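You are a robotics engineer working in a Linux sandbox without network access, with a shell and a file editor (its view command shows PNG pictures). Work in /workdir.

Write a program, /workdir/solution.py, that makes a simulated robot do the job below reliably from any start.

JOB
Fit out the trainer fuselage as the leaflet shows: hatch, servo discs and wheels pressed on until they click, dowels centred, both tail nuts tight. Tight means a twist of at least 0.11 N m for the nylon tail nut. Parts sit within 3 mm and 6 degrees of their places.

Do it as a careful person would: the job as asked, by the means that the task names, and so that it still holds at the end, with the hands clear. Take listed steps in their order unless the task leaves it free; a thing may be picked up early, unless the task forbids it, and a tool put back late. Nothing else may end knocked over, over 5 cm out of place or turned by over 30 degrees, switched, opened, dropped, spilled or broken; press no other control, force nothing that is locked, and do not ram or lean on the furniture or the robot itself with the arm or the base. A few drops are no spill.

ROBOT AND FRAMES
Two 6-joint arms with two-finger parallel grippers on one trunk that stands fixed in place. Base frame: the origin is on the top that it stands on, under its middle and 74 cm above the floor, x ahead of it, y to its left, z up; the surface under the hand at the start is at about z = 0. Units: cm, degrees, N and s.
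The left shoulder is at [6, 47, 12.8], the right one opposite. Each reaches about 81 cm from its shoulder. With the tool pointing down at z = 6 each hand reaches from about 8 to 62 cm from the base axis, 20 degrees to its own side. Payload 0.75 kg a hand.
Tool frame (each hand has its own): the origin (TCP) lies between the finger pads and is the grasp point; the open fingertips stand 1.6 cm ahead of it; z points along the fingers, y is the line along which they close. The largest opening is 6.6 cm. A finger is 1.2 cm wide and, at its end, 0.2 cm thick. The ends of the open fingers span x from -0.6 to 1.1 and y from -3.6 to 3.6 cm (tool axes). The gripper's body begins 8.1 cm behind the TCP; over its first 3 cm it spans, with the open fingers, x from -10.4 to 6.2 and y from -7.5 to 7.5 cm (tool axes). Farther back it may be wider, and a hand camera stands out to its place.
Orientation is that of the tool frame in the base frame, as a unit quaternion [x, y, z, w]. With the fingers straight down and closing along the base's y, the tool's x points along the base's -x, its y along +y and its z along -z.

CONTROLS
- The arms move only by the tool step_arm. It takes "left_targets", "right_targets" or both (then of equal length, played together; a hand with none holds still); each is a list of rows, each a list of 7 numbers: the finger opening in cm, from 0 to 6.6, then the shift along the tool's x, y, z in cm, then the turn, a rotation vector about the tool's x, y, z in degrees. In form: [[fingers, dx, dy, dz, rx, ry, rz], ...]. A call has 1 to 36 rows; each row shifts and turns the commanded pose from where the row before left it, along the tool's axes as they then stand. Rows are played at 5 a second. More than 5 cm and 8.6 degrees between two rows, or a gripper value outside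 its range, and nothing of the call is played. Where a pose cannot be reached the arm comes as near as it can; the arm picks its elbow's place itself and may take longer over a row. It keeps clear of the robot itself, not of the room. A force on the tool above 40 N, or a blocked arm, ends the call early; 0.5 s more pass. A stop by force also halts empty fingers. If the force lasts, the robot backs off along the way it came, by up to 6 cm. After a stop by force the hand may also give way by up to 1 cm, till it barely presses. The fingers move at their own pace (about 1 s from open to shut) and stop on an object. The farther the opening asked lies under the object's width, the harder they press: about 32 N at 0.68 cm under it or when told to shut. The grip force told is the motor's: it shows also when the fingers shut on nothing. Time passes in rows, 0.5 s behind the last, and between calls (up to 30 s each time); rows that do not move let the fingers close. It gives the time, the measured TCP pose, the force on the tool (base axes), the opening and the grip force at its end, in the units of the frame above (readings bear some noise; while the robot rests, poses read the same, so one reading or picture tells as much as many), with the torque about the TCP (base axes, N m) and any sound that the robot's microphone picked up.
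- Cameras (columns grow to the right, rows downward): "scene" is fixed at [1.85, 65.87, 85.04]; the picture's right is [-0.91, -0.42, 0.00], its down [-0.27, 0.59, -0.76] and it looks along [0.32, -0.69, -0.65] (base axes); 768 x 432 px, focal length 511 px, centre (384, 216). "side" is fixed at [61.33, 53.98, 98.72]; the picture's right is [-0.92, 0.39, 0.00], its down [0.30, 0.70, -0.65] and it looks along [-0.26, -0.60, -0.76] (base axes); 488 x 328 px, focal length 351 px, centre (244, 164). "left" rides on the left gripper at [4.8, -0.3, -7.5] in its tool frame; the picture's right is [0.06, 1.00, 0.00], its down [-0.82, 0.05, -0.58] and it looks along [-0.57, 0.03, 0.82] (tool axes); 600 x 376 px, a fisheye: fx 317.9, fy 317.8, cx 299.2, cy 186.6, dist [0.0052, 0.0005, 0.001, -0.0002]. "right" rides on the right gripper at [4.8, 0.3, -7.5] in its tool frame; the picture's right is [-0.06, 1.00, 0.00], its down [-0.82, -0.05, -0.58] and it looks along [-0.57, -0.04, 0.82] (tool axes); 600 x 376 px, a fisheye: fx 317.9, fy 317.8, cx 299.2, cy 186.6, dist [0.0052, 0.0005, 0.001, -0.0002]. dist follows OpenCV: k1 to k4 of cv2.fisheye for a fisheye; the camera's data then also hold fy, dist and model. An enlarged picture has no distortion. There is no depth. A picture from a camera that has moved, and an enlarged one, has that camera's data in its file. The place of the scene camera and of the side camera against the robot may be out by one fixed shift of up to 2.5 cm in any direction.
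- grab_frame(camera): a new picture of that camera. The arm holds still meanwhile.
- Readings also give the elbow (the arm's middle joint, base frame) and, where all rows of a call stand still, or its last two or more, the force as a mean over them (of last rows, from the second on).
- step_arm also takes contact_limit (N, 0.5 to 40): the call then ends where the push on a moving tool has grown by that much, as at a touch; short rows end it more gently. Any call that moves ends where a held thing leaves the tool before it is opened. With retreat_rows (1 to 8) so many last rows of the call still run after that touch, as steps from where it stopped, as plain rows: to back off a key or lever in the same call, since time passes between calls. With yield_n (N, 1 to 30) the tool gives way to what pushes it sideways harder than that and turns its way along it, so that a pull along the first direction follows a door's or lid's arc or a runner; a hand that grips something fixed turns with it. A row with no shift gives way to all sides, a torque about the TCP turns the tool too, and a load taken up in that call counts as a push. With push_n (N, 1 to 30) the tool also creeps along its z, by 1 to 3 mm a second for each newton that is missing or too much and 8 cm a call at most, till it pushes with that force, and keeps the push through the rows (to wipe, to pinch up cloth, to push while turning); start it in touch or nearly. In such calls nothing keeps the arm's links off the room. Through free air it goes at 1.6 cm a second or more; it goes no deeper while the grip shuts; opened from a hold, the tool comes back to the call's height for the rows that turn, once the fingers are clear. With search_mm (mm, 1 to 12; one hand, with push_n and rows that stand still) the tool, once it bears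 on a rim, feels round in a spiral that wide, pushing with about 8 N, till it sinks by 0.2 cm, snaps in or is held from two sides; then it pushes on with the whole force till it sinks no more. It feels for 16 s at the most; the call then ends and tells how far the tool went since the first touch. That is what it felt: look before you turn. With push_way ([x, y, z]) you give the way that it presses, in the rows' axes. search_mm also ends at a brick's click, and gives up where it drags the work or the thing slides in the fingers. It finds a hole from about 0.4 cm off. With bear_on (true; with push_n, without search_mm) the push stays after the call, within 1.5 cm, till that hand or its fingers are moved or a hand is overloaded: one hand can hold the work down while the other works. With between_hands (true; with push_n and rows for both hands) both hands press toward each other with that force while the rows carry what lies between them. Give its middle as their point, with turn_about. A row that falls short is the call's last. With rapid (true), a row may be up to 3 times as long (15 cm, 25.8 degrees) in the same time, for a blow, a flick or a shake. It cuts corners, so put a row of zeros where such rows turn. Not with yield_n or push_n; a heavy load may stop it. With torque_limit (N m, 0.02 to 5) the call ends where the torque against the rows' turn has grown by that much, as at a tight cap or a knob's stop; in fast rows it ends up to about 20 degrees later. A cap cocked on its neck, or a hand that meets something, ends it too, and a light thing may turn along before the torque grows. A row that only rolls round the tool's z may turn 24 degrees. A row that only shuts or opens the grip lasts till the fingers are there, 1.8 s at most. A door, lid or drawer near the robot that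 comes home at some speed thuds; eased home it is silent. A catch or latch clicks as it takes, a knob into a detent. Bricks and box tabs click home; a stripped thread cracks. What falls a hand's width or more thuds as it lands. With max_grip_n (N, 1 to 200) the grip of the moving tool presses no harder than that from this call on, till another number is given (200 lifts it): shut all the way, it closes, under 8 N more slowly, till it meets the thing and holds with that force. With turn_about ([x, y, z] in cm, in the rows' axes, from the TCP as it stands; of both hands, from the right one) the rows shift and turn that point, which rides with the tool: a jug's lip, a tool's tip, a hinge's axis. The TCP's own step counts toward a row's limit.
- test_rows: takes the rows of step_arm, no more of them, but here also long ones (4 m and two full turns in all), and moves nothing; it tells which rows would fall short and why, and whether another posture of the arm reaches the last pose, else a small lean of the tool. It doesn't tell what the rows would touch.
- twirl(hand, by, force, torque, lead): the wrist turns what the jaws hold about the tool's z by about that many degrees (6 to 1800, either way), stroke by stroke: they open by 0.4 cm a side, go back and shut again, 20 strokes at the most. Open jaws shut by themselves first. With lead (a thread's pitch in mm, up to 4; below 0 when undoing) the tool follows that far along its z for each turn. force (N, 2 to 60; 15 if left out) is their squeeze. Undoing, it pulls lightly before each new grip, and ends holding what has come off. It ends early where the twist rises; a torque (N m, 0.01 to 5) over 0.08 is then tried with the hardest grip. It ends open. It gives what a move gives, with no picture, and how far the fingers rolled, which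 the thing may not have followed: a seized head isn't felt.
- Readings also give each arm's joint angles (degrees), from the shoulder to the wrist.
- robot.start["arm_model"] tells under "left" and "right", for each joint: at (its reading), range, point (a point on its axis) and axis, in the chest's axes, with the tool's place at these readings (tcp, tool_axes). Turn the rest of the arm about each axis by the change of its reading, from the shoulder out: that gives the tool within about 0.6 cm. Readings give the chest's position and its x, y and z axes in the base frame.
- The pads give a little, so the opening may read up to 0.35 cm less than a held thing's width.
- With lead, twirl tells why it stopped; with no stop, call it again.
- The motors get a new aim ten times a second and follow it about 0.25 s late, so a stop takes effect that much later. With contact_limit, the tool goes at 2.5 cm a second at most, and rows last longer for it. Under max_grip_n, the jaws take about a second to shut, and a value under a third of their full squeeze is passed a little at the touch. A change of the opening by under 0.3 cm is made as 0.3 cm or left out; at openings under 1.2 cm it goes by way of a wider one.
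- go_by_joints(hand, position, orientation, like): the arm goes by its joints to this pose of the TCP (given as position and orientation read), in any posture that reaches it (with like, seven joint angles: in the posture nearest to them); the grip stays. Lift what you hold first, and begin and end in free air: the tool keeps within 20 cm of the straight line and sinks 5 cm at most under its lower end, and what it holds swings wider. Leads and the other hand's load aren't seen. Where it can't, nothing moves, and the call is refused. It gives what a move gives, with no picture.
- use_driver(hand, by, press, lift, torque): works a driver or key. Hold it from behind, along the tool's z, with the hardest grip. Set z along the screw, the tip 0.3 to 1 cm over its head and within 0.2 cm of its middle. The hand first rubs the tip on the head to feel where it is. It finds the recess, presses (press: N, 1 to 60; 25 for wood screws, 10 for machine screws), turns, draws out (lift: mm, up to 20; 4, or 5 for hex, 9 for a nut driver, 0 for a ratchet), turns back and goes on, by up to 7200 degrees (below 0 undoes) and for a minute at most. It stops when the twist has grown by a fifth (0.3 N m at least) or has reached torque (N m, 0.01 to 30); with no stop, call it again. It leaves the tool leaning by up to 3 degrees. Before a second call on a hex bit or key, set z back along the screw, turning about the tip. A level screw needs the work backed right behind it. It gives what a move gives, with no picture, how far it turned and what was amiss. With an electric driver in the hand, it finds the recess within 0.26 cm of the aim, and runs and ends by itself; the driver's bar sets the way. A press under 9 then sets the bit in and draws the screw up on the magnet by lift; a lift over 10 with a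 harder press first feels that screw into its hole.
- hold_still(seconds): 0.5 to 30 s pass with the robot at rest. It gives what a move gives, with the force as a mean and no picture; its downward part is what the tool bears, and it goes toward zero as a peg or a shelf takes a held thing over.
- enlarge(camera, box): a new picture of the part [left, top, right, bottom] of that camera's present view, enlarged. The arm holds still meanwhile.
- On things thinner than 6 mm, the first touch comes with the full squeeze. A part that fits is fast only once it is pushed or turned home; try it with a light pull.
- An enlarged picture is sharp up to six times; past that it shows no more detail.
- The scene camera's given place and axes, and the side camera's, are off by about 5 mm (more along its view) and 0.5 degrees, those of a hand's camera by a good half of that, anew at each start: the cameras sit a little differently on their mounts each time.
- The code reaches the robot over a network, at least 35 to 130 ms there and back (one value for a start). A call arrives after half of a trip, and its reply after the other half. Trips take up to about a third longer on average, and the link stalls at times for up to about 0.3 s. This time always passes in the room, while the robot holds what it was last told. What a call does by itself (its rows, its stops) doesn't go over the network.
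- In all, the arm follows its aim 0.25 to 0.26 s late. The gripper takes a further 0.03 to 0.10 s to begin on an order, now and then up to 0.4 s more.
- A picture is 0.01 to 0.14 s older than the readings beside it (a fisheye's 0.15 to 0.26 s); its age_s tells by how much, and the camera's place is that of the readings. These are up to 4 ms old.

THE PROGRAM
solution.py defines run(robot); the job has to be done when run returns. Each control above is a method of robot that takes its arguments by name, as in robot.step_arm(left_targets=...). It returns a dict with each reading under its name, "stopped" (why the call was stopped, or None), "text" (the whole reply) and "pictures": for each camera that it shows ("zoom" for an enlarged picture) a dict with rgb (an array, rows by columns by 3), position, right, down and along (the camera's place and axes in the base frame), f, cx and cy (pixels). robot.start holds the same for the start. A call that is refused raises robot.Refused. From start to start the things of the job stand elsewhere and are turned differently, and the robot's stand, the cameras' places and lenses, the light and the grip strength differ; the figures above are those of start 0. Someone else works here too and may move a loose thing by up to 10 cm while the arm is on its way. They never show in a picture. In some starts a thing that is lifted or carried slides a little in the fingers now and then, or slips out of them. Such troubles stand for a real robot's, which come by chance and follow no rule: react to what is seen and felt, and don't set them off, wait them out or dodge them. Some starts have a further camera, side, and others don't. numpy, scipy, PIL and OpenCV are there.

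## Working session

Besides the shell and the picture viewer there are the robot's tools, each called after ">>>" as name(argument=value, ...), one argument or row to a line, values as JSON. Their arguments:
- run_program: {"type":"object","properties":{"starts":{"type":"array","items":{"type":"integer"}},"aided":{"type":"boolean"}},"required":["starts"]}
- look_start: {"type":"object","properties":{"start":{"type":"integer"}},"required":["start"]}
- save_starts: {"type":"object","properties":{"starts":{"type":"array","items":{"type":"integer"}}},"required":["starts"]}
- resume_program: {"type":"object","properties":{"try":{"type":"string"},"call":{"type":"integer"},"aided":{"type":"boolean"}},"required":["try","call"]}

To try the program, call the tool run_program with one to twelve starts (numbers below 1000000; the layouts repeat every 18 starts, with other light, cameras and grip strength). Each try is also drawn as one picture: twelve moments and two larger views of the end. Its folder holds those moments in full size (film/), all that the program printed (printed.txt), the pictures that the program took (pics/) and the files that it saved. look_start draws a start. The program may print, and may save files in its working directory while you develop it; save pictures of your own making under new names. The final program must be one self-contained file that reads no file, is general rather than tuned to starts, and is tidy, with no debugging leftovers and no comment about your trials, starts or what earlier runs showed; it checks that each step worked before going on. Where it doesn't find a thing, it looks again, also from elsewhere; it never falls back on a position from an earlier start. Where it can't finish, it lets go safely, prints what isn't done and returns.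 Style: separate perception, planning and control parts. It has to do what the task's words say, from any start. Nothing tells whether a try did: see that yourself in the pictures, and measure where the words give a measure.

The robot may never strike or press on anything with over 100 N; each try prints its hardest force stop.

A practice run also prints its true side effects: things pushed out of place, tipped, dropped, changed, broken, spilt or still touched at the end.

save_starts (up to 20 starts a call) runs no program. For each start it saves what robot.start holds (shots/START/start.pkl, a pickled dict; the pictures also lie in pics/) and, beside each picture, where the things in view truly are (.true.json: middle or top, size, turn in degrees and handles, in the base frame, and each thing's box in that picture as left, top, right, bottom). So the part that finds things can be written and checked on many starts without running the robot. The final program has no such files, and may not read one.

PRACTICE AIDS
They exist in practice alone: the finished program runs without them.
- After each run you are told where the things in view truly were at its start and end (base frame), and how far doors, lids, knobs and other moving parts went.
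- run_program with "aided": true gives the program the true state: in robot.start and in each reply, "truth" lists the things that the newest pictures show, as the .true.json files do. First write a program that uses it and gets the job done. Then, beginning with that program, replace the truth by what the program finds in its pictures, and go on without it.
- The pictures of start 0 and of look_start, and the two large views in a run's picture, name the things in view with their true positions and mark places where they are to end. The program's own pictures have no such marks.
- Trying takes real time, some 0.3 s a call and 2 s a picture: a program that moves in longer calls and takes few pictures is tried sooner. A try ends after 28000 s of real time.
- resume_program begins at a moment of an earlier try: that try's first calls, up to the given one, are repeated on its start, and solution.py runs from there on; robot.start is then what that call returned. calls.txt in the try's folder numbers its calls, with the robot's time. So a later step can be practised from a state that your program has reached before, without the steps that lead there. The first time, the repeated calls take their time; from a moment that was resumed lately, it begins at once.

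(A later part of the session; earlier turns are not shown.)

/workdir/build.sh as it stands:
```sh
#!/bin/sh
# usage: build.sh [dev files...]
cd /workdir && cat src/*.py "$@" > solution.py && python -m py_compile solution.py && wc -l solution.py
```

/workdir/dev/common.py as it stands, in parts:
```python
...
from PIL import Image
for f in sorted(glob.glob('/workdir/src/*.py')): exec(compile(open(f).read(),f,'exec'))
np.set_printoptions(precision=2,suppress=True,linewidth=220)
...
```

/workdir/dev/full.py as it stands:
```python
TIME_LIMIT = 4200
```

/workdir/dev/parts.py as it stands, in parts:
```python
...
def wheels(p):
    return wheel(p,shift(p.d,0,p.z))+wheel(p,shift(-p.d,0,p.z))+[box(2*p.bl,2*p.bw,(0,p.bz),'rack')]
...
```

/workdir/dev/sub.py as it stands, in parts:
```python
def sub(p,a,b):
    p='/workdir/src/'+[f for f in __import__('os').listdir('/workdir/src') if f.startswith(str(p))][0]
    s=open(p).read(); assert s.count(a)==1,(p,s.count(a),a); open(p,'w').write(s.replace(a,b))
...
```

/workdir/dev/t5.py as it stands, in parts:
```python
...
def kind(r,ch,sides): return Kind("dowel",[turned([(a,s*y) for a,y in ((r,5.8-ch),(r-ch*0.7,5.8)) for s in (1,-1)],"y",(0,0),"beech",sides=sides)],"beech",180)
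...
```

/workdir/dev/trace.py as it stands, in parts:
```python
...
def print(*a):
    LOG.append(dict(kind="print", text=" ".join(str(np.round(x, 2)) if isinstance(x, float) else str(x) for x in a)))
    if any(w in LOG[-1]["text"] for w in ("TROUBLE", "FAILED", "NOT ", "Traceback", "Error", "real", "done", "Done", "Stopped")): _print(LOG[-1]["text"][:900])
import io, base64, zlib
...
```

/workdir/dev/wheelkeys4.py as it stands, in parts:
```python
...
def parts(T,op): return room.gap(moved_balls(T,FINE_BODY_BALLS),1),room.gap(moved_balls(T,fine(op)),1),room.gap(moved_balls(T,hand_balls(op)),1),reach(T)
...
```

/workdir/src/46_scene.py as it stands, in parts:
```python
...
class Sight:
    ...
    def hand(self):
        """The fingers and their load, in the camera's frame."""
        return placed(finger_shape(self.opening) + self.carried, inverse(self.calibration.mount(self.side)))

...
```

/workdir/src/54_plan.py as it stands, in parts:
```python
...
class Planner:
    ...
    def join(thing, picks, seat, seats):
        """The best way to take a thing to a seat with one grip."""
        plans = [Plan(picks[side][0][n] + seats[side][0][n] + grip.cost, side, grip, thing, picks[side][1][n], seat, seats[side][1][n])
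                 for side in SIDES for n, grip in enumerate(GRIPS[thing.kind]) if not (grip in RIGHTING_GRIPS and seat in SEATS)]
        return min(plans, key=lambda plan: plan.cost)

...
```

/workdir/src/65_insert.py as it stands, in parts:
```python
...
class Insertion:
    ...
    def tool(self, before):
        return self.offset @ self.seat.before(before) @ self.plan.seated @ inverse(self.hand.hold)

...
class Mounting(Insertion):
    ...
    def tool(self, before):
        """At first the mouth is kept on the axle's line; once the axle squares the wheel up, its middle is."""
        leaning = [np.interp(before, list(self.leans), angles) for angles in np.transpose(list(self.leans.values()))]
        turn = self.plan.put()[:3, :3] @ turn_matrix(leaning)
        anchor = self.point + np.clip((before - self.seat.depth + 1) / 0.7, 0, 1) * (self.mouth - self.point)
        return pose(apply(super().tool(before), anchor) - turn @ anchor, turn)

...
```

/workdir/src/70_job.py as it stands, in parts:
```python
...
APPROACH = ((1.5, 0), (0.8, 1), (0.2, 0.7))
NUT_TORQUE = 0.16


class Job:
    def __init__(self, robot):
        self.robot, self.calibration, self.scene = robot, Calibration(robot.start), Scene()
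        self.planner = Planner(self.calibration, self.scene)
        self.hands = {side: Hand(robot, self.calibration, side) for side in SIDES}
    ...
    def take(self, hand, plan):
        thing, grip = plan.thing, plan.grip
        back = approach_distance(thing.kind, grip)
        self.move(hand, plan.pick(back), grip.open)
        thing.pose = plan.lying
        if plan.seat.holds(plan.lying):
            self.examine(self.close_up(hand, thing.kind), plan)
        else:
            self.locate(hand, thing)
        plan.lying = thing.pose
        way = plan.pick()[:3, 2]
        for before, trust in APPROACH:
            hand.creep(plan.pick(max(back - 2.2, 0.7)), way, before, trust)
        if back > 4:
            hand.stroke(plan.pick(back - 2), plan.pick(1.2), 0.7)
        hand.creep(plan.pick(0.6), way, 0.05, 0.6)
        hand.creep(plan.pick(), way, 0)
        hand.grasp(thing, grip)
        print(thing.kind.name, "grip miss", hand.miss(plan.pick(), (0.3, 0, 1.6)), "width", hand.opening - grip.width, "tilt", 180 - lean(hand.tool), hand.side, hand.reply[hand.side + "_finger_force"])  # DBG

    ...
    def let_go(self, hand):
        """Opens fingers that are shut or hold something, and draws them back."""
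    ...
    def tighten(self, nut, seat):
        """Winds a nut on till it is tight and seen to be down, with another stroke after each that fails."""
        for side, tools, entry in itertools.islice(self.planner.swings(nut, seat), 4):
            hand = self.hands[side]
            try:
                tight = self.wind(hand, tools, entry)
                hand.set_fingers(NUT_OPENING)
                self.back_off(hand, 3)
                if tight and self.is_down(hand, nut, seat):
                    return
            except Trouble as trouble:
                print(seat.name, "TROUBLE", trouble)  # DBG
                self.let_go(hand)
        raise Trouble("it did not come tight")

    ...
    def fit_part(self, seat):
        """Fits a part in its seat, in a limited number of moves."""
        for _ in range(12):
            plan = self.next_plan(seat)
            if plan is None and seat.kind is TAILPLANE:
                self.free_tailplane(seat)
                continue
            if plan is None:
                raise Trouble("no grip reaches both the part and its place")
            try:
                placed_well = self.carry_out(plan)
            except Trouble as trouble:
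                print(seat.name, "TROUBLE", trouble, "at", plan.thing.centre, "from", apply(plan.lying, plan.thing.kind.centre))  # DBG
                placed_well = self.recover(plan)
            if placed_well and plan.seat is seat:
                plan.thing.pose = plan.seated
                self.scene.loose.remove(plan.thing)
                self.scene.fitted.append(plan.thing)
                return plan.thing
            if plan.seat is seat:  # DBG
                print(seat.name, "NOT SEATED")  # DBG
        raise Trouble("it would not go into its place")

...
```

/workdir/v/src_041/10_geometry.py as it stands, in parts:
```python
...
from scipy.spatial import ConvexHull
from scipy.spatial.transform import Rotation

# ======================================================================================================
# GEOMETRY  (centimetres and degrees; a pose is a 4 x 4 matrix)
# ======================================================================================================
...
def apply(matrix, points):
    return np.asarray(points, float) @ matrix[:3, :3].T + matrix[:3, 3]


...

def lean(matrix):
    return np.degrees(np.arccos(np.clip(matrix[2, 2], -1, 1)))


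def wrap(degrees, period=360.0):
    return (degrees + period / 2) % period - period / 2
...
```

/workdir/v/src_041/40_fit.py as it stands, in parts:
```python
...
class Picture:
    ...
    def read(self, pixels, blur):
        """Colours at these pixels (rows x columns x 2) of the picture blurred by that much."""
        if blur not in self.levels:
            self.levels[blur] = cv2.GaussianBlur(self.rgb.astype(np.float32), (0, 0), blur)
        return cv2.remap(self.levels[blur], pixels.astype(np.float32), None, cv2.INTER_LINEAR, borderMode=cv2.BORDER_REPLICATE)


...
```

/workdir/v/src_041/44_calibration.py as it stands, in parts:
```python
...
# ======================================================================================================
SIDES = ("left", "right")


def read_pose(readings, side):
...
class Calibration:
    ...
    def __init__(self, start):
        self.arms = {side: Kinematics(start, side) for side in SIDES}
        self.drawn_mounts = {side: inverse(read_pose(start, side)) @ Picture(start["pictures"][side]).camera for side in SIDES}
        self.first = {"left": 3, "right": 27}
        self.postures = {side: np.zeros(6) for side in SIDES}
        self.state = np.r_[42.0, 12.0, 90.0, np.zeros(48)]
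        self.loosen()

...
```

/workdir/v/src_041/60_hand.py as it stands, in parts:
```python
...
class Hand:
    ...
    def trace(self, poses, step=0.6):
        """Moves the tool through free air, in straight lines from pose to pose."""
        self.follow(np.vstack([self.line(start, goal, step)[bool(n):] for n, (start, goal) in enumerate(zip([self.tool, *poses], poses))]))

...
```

```bash
cd /workdir && cat > /tmp/e8.py <<'EOF'
exec(open('/workdir/dev/sub.py').read())
sub(70,'''            except Trouble as trouble:
                print(seat.name, "TROUBLE", trouble)  # DBG
                self.let_go(hand)''','''            except Trouble as trouble:
                report(seat, trouble)
                self.let_go(hand)''')
sub(70,'''            print(seat.name, "TROUBLE", trouble)  # DBG
            self.let_go(self.hands["right"])''','''            report(seat, trouble)
            self.let_go(self.hands["right"])''')
sub(70,'''                print(seat.name, "TROUBLE", trouble, "at", plan.thing.centre, "from", apply(plan.lying, plan.thing.kind.centre))  # DBG
''','''                report(seat, trouble)
                print("TROUBLE at", plan.thing.centre, "from", apply(plan.lying, plan.thing.kind.centre))  # DBG
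''')
sub(70,'''NUT_TORQUE = 0.16

''','''NUT_TORQUE = 0.16


def report(seat, trouble):
    print(f"Trouble with the {seat.name}: {trouble}.")

''')
sub(70,'"tilt", 180 - lean(hand.tool),','"tilt", np.degrees(np.arccos(-hand.tool[2, 2])),')
sub(10,'''def lean(matrix):
    return np.degrees(np.arccos(np.clip(matrix[2, 2], -1, 1)))


''','')
sub(44,'''SIDES = ("left", "right")
''','''SIDES = ("left", "right")
SEARCH_CENTRE = (42.0, 12.0, 90.0)  # x, y and heading in the base frame round which the fuselage is looked for
''')
sub(44,'np.r_[42.0, 12.0, 90.0, np.zeros(48)]','np.r_[SEARCH_CENTRE, np.zeros(48)]')
s=open('/workdir/src/10_geometry.py').read()
open('/workdir/src/10_geometry.py','w').write('''"""Fits out the trainer fuselage in the leaflet's order: tank, hatch, battery pack, receiver, servos, servo discs, dowels,
tailplane, fin, tail nuts and wheels.

GEOMETRY, KINEMATICS and SHAPES describe the arms, the bench and the parts. PERCEPTION fits those shapes to pictures, which
tells where the parts are and where the hands truly are. PLANNING chooses grips, views and routes. CONTROL moves the soft
arms and puts parts in. THE JOB goes through the steps, checks each one, and tries again when one has not worked.
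"""
'''+s)
s=open('/workdir/dev/trace.py').read()
open('/workdir/dev/trace.py','w').write(s.replace('("TROUBLE", ','("Trouble", '))
EOF
python /tmp/e8.py
cat > dev/clean.py <<'EOF'
import glob,ast,re,sys,py_compile,collections
text=''.join(l for f in sorted(glob.glob('/workdir/src/*.py')) for l in open(f) if not l.rstrip().endswith('# DBG'))
text=re.sub(r'\n\n+(# =====)',r'\n\n\n\1',text).replace('Rotation\n\n\n# ====','Rotation\n\n# ====')
out=sys.argv[1]; open(out,'w').write(text); py_compile.compile(out,doraise=True)
tree=ast.parse(text); uses=collections.Counter()
for n in ast.walk(tree):
    if isinstance(n,ast.Name) and isinstance(n.ctx,ast.Load): uses[n.id]+=1
    if isinstance(n,ast.Attribute) and isinstance(n.ctx,ast.Load): uses[n.attr]+=1
for n in ast.walk(tree):
    if isinstance(n,(ast.FunctionDef,ast.ClassDef)) and not uses[n.name] and not n.name.startswith('__'): print('unused def',n.name)
    if isinstance(n,ast.Attribute) and isinstance(n.ctx,ast.Store) and not uses[n.attr]: print('unused attr',n.attr)
    if isinstance(n,ast.FunctionDef):
        loads={m.id for m in ast.walk(n) if isinstance(m,ast.Name) and isinstance(m.ctx,ast.Load)}
        stores={m.id for m in ast.walk(n) if isinstance(m,ast.Name) and isinstance(m.ctx,ast.Store)}|{a.arg for a in n.args.args}|{m.name for m in ast.walk(n) if isinstance(m,ast.ExceptHandler) and m.name}
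        if stores-loads-{'_','self','cls'}: print('unused local',n.name,stores-loads-{'_','self'})
for n in tree.body:
    if isinstance(n,ast.Assign):
        for m in ast.walk(n):
            if isinstance(m,ast.Name) and isinstance(m.ctx,ast.Store) and not uses[m.id]: print('unused global',m.id)
    if isinstance(n,(ast.Import,ast.ImportFrom)):
        for a in n.names:
            if not uses[a.asname or a.name]: print('unused import',a.name)
print(len(text.splitlines()),'lines, longest',max(map(len,text.splitlines())),'while:',re.findall(r'while .*',text),'prints:',len(re.findall(r'print\(',text)))
EOF
python dev/clean.py /tmp/clean.py; grep -n "#" /tmp/clean.py | grep -v "# ====" | cut -c1-170; cat src/40_fit.py
```

```text
unused def run
2499 lines, longest 142 while: ['while np.prod(2 * np.floor(2.8 * sizes / step) + 1) > 6000:', 'while stops[-1] < marks[-1]:', 'while nudging the tool round and round, so that friction does not keep it from giving way."""', 'while it pushes along `way`."""', 'while len(drafts) < 6 and not any(tightest(draft) > 0.03 for draft in drafts):'] prints: 6
20:# GEOMETRY  (centimetres and degrees; a pose is a 4 x 4 matrix)
122:# KINEMATICS
180:# SHAPES: everything is a union of convex solids
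287:# The fuselage's frame: origin on the table under the firewall, x towards the nose, y to the aircraft's left.
445:# PERCEPTION: fitting the outline of a shape to pictures
664:# PERCEPTION: noticing things by their colours
840:# PERCEPTION: where the hands truly are. From here on, poses are in the fuselage's frame.
843:SEARCH_CENTRE = (42.0, 12.0, 90.0)  # x, y and heading in the base frame round which the fuselage is looked for
947:# PERCEPTION: the things on the bench, and what one picture tells about them
1149:# PLANNING: room to move
1218:# PLANNING: how parts are held and where they go
1268:# Across the ends of a servo's flange: to take it from where it lies on its side, and to turn it round or stand it up.
1389:# PLANNING: grasps, views and routes
1686:# CONTROL: one arm. Its soft joints sag, and trail their aims by an amount that depends on the way they last went.
1693:    SOFTNESS = np.array([0.68, 0.26, 0.24, 1.1, 0.45, 2.8])  # degrees for a newton metre
1876:# CONTROL: putting a part in
2145:# THE JOB
2164:    # ---- moving and looking
2194:    # ---- finding things
2264:    # ---- picking up
2310:    # ---- putting in
2357:    # ---- tightening
2403:    # ---- the steps

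# ======================================================================================================
# PERCEPTION: fitting the outline of a shape to pictures
# ======================================================================================================
class Picture:
    """A distortion-free picture with its lens data and the camera's pose as it is read."""

    def __init__(self, data):
        self.rgb, self.f, self.centre = data["rgb"], float(data["f"]), np.array([data["cx"], data["cy"]]) - 0.5
        self.size = np.array(self.rgb.shape[1::-1])
        axes = Rotation.from_matrix(np.array([data["right"], data["down"], data["along"]]).T).as_matrix()
        self.camera = pose(data["position"], axes)
        self.levels = {}

    def project(self, points):
        return points[..., :2] / np.maximum(points[..., 2:], 1e-3) * self.f + self.centre

    def rays(self, pixels):
        return np.concatenate([(pixels - self.centre) / self.f, np.ones(pixels.shape[:-1] + (1,))], axis=-1)

    def contains(self, pixels, margin=0):
        return np.all((pixels >= margin) & (pixels <= self.size - 1 - margin), axis=-1)

    def read(self, pixels, blur):
        """Colours at these pixels (rows x columns x 2) of the picture blurred by that much."""
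        if blur not in self.levels:
            self.levels[blur] = cv2.GaussianBlur(self.rgb.astype(np.float32), (0, 0), blur)
        return cv2.remap(self.levels[blur], pixels.astype(np.float32), None, cv2.INTER_LINEAR, borderMode=cv2.BORDER_REPLICATE)


def tone(log_colours):
    """Log colours as brightness and two hue values, the hue weighted as the more dependable."""
    return log_colours @ np.array([[0.33, 0.9, 0.5], [0.34, -0.9, 0.5], [0.33, 0.0, -1.0]], np.float32)


class Outline:
    """Points on the visible edges of solids (given in the camera's frame), with the change of colour due at each."""

    def __init__(self, picture, solids, count, scale=1.0):
        ends, source = [np.zeros((0, 2, 3))], [np.zeros((0, 3), int)]
        for index, solid in enumerate(solids):
            if solid.traced:
                facing = (solid.planes[:, 3] > 0)[solid.sides]
                pairs = solid.ends[(facing[:, 0] != facing[:, 1]) | (solid.sharp & facing[:, 0])]
                ends.append(solid.points[pairs])
                source.append(np.c_[np.full(len(pairs), index), pairs])
        ends, source = np.concatenate(ends), np.concatenate(source)
        low, high = self.clipped(picture, ends)
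        along = ends[:, 1] - ends[:, 0]
        first, last = ends[:, 0] + low[:, None] * along, ends[:, 0] + high[:, None] * along
        chord = picture.project(last) - picture.project(first)
        length = np.linalg.norm(chord, axis=1) * (high > low)
        total = np.r_[0, np.cumsum(length)]
        marks = np.arange(1.0, total[-1], max(2.5 * scale, total[-1] / (3 * count)))
        edge = np.searchsorted(total, marks) - 1
        share = (marks - total[edge]) / length[edge]
        share = share * first[edge, 2] / (share * first[edge, 2] + (1 - share) * last[edge, 2])
        share = low[edge] + share * (high - low)[edge]
        points = ends[edge, 0] + share[:, None] * along[edge]
        pixels, normals = picture.project(points), unit(chord[edge] @ [[0, 1], [-1, 0]])
        rays = picture.rays(np.concatenate([pixels, pixels + 1.2 * scale * normals, pixels - 1.2 * scale * normals]))
        depth, paint, face = (np.array(np.split(a, 3)) for a in cast(solids, rays))
        depth = np.minimum(depth, 1e3)
        gap = np.abs(np.sum(face[1] * (rays[2 * len(points):] * depth[2][:, None] - points), axis=1))
        crease = (np.sum(face[1] * face[2], axis=1) < 0.7) | (gap > 0.3)
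        visible = (depth[0] > points[:, 2] - 0.04) & (depth[1:].min(0) > points[:, 2] - 0.5)
        keep = visible & ((paint[1] != paint[2]) | crease)
        change = tone(LOG_COLOURS[paint[1]] - LOG_COLOURS[paint[2]]) * [0.6, 1, 1]
        contrast = np.linalg.norm(change, axis=1)
        self.known = ((contrast > 0.12) & ~CHANGEABLE[paint[1]] & ~CHANGEABLE[paint[2]])[keep]
        self.weight = np.where(self.known, np.clip(0.5 + contrast[keep], 0, 1), 0.45)
        self.change, self.source, self.share = unit(change)[keep], source[edge][keep], share[keep]
        self.picture, self.points, self.pixels, self.normals = picture, points[keep], pixels[keep], normals[keep]

    @staticmethod
    def clipped(picture, ends):
        """The stretch of each edge that lies in the picture."""
        (left, top, _), (right, bottom, _) = picture.rays(np.array([[3.0, 3.0], picture.size - 4.0]))
        inside = ends @ np.array([[1, 0, -left], [-1, 0, right], [0, 1, -top], [0, -1, bottom]]).T
        slope = inside[:, 1] - inside[:, 0]
        slope[slope == 0] = 1e-12
        crossing = -inside[:, 0] / slope
        return np.where(slope > 0, crossing, 0).max(1).clip(0, 1), np.where(slope < 0, crossing, 1).min(1).clip(0, 1)

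    def gradient(self):
        """Pixels that each point moves across its edge, per centimetre along the camera's axes."""
        flat = self.normals * self.picture.f / self.points[:, 2:]
        return np.c_[flat, -np.sum(flat * self.points[:, :2], axis=1) / self.points[:, 2]]

    def jacobian(self):
        gradient = self.gradient()
        return np.c_[gradient, np.cross(self.points, gradient)]

    def response(self, reach, scale):
        """How much the picture looks like the due edge at whole steps of `scale` pixels to either side."""
        steps = np.arange(-reach - 1, reach + 2) * scale
        pixels = self.pixels[:, None] + steps[:, None] * self.normals[:, None]
        tangent = (self.normals @ [[0, 1], [-1, 0]])[:, None] * scale
        colours = sum(self.picture.read(pixels + side * tangent, 0.7 * scale) for side in (-1, 0, 1)) / 3
        rise = tone((colours[:, 2:] - colours[:, :-2]) / (colours[:, 1:-1].mean(2, keepdims=True) + 20))
        plain = tone(colours[:, 2:] - colours[:, :-2])
        signed = np.einsum("ijk,ik->ij", rise, self.change)
        size = np.linalg.norm(rise, axis=2)
        strength = np.where(self.known[:, None], np.maximum(signed, 0.12 * size), size)
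        sharpness = np.linalg.norm(plain, axis=2)
        return strength / (strength + 0.07) * self.picture.contains(pixels[:, 1:-1], 1), sharpness


class Evidence:
    """The edges found across an outline's points: for each point, the best few offsets and their scores."""

    def __init__(self, outline, reach, scale):
        score, sharpness = outline.response(reach, scale)
        middle, before, after = sharpness[:, 1:-1], sharpness[:, :-2], sharpness[:, 2:]
        peaks = np.where((middle >= before) & (middle > after), score[:, 1:-1], 0)
        peaks = np.clip((peaks - 0.15) / 0.7, 0, 1)
        order = np.argsort(-peaks, axis=1)[:, :8]
        take = lambda values: np.take_along_axis(values, order, 1)
        vertex = 0.5 * (take(before) - take(after)) / np.minimum(take(before + after - 2 * middle), -1e-6)
        self.offsets = (order + 1 - reach + vertex.clip(-0.5, 0.5)) * scale
        self.scores = take(peaks)

    def match(self, predicted, width):
        """For each point the edge that goes best with the predicted offset, and how well."""
        merit = self.scores * np.exp(-0.5 * ((self.offsets - predicted[:, None]) / width[:, None]) ** 2)
        best, rows = merit.argmax(1), np.arange(len(merit))
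        return self.offsets[rows, best], merit[rows, best]


class Fit:
    """A pose in the camera's frame, its covariance, and the share of the outline that the pictures bear out."""

    def __init__(self, found, covariance, quality=0.0, count=0, surprise=0.0):
        self.pose, self.covariance, self.quality, self.count, self.surprise = found, covariance, quality, count, surprise

    @property
    def support(self):
        return (self.quality - 0.45) * self.count

    def improved(self, measure, variants):
        """Measures again from variants of the best pose so far, for as long as that explains more of the picture."""
        best = self
        for _ in range(4):
            rival = max(map(measure, variants(best.pose)), key=lambda found: found.support)
            if rival.support < max(best.support, 0) + 5:
                break
            best = rival
        return best


def search(design, evidence, weight, scale):
    """Promising starts, in units of the prior's deviations, from a grid over its most telling directions."""
    _, sizes, axes = np.linalg.svd(design, full_matrices=False)
    sizes = sizes / np.sqrt(len(design))
    step = 1.5 * scale
    while np.prod(2 * np.floor(2.8 * sizes / step) + 1) > 6000:
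        step *= 1.15
    ticks = [np.arange(-n, n + 1) * step / max(size, 1e-9) for size in sizes for n in [int(2.8 * size / step)]]
    grid = np.array(list(itertools.product(*ticks))) @ axes
    grid = grid[np.sum(grid ** 2, axis=1) < 13]
    some = np.arange(0, len(design), 1 + len(design) // 300)
    reach = int(np.abs(evidence.offsets).max() / scale) + 3
    offsets = np.arange(-reach, reach + 1) * scale
    field = (evidence.scores[some, :, None] * np.exp(-0.5 * ((evidence.offsets[some, :, None] - offsets) / step) ** 2)).max(1)
    cells = np.rint(grid @ design[some].T / scale).astype(int).clip(-reach, reach) + reach
    merit = field[np.arange(len(some)), cells] @ weight[some] / weight[some].sum() - 0.003 * np.sum(grid ** 2, axis=1)
    starts = []
    for index in np.argsort(-merit)[:200]:
        if len(starts) < 6 and all(np.sqrt(np.mean((design @ (grid[index] - s)) ** 2)) > 2 * step for s in starts):
            starts.append(grid[index])
    return starts, step


def settle(design, evidence, weight, start, prior_offset, widths, noise):
    """Robust least squares from a start; gives the step, its information matrix and each point's merit."""
    step = start
    for width in widths:
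        offsets, merit = evidence.match(design @ step, width * np.ones(len(design)))
        share = weight * merit / noise ** 2
        information = design.T @ (design * share[:, None]) + np.eye(len(step))
        step = np.linalg.solve(information, design.T @ (share * offsets) - prior_offset)
    return step, information, evidence.match(design @ step, widths[-1] * np.ones(len(design)))[1]


def fit(pictures, solids, guess, covariance, others=(), count=450):
    """Fits solids to pictures taken from one place. `guess` is their pose in the camera's frame, `covariance` that of
    a twist in that frame, and `others` are solids in that frame which may hide them or lie behind them."""
    values, vectors = np.linalg.eigh(covariance)
    root = vectors * np.sqrt(np.maximum(values, 1e-14))
    others = placed(others, np.eye(4), traced=False)
    found, state, left, result = guess, np.zeros(6), np.eye(6), Fit(guess, covariance)
    calm = 0
    for _ in range(9):
        scene = placed(solids, found) + others
        outlines = [o for o in (Outline(p, scene, count) for p in pictures) if len(o.points)]
        if sum(len(o.points) for o in outlines) < 15:
            return Fit(guess, covariance)
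        design = np.vstack([o.jacobian() for o in outlines]) @ root
        motion = np.sqrt(np.mean(np.sum((design @ left) ** 2, axis=1)))
        scale = 1 if motion < 6 else 2 if motion < 20 else 3 if motion < 40 else 5
        reach = int(np.clip(3.2 * motion / scale + 4, 5, 60))
        parts = [Evidence(o, reach, scale) for o in outlines]
        evidence, weight = parts[0], np.concatenate([o.weight for o in outlines])
        evidence.offsets, evidence.scores = np.vstack([e.offsets for e in parts]), np.vstack([e.scores for e in parts])
        noise = 0.35 * scale * np.sqrt(max(1.0, len(design) / 40))
        starts, width = search(design @ left, evidence, weight, scale) if motion > 2 else ([np.zeros(6)], 1.5)
        widths = np.geomspace(1.3 * width, 0.9 * scale, 7)
        trials = [settle(design, evidence, weight, left @ start, state, widths, noise) for start in starts]
        step, information, merit = max(trials, key=lambda t: t[2] @ weight / weight.sum() - 0.004 * np.sum((state + t[0]) ** 2))
        state = state + step
        found = twist_pose(root @ step) @ found
        moved = np.sqrt(np.mean((design @ step) ** 2))
        result = Fit(found, root @ np.linalg.inv(information) @ root.T, merit @ weight / weight.sum(), len(design), np.linalg.norm(state))
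        calm = calm + 1 if scale == 1 and moved < 1.0 else 0
        if calm >= 2 or (calm and moved < 0.25):
            break
        left = left * min(0.6, max(0.3 * moved, 0.7 * scale) / max(motion, 1e-6))
    return result
```

```bash
cd /workdir && ./build.sh dev/trace.py dev/full.py
```

```text
2630 solution.py
```

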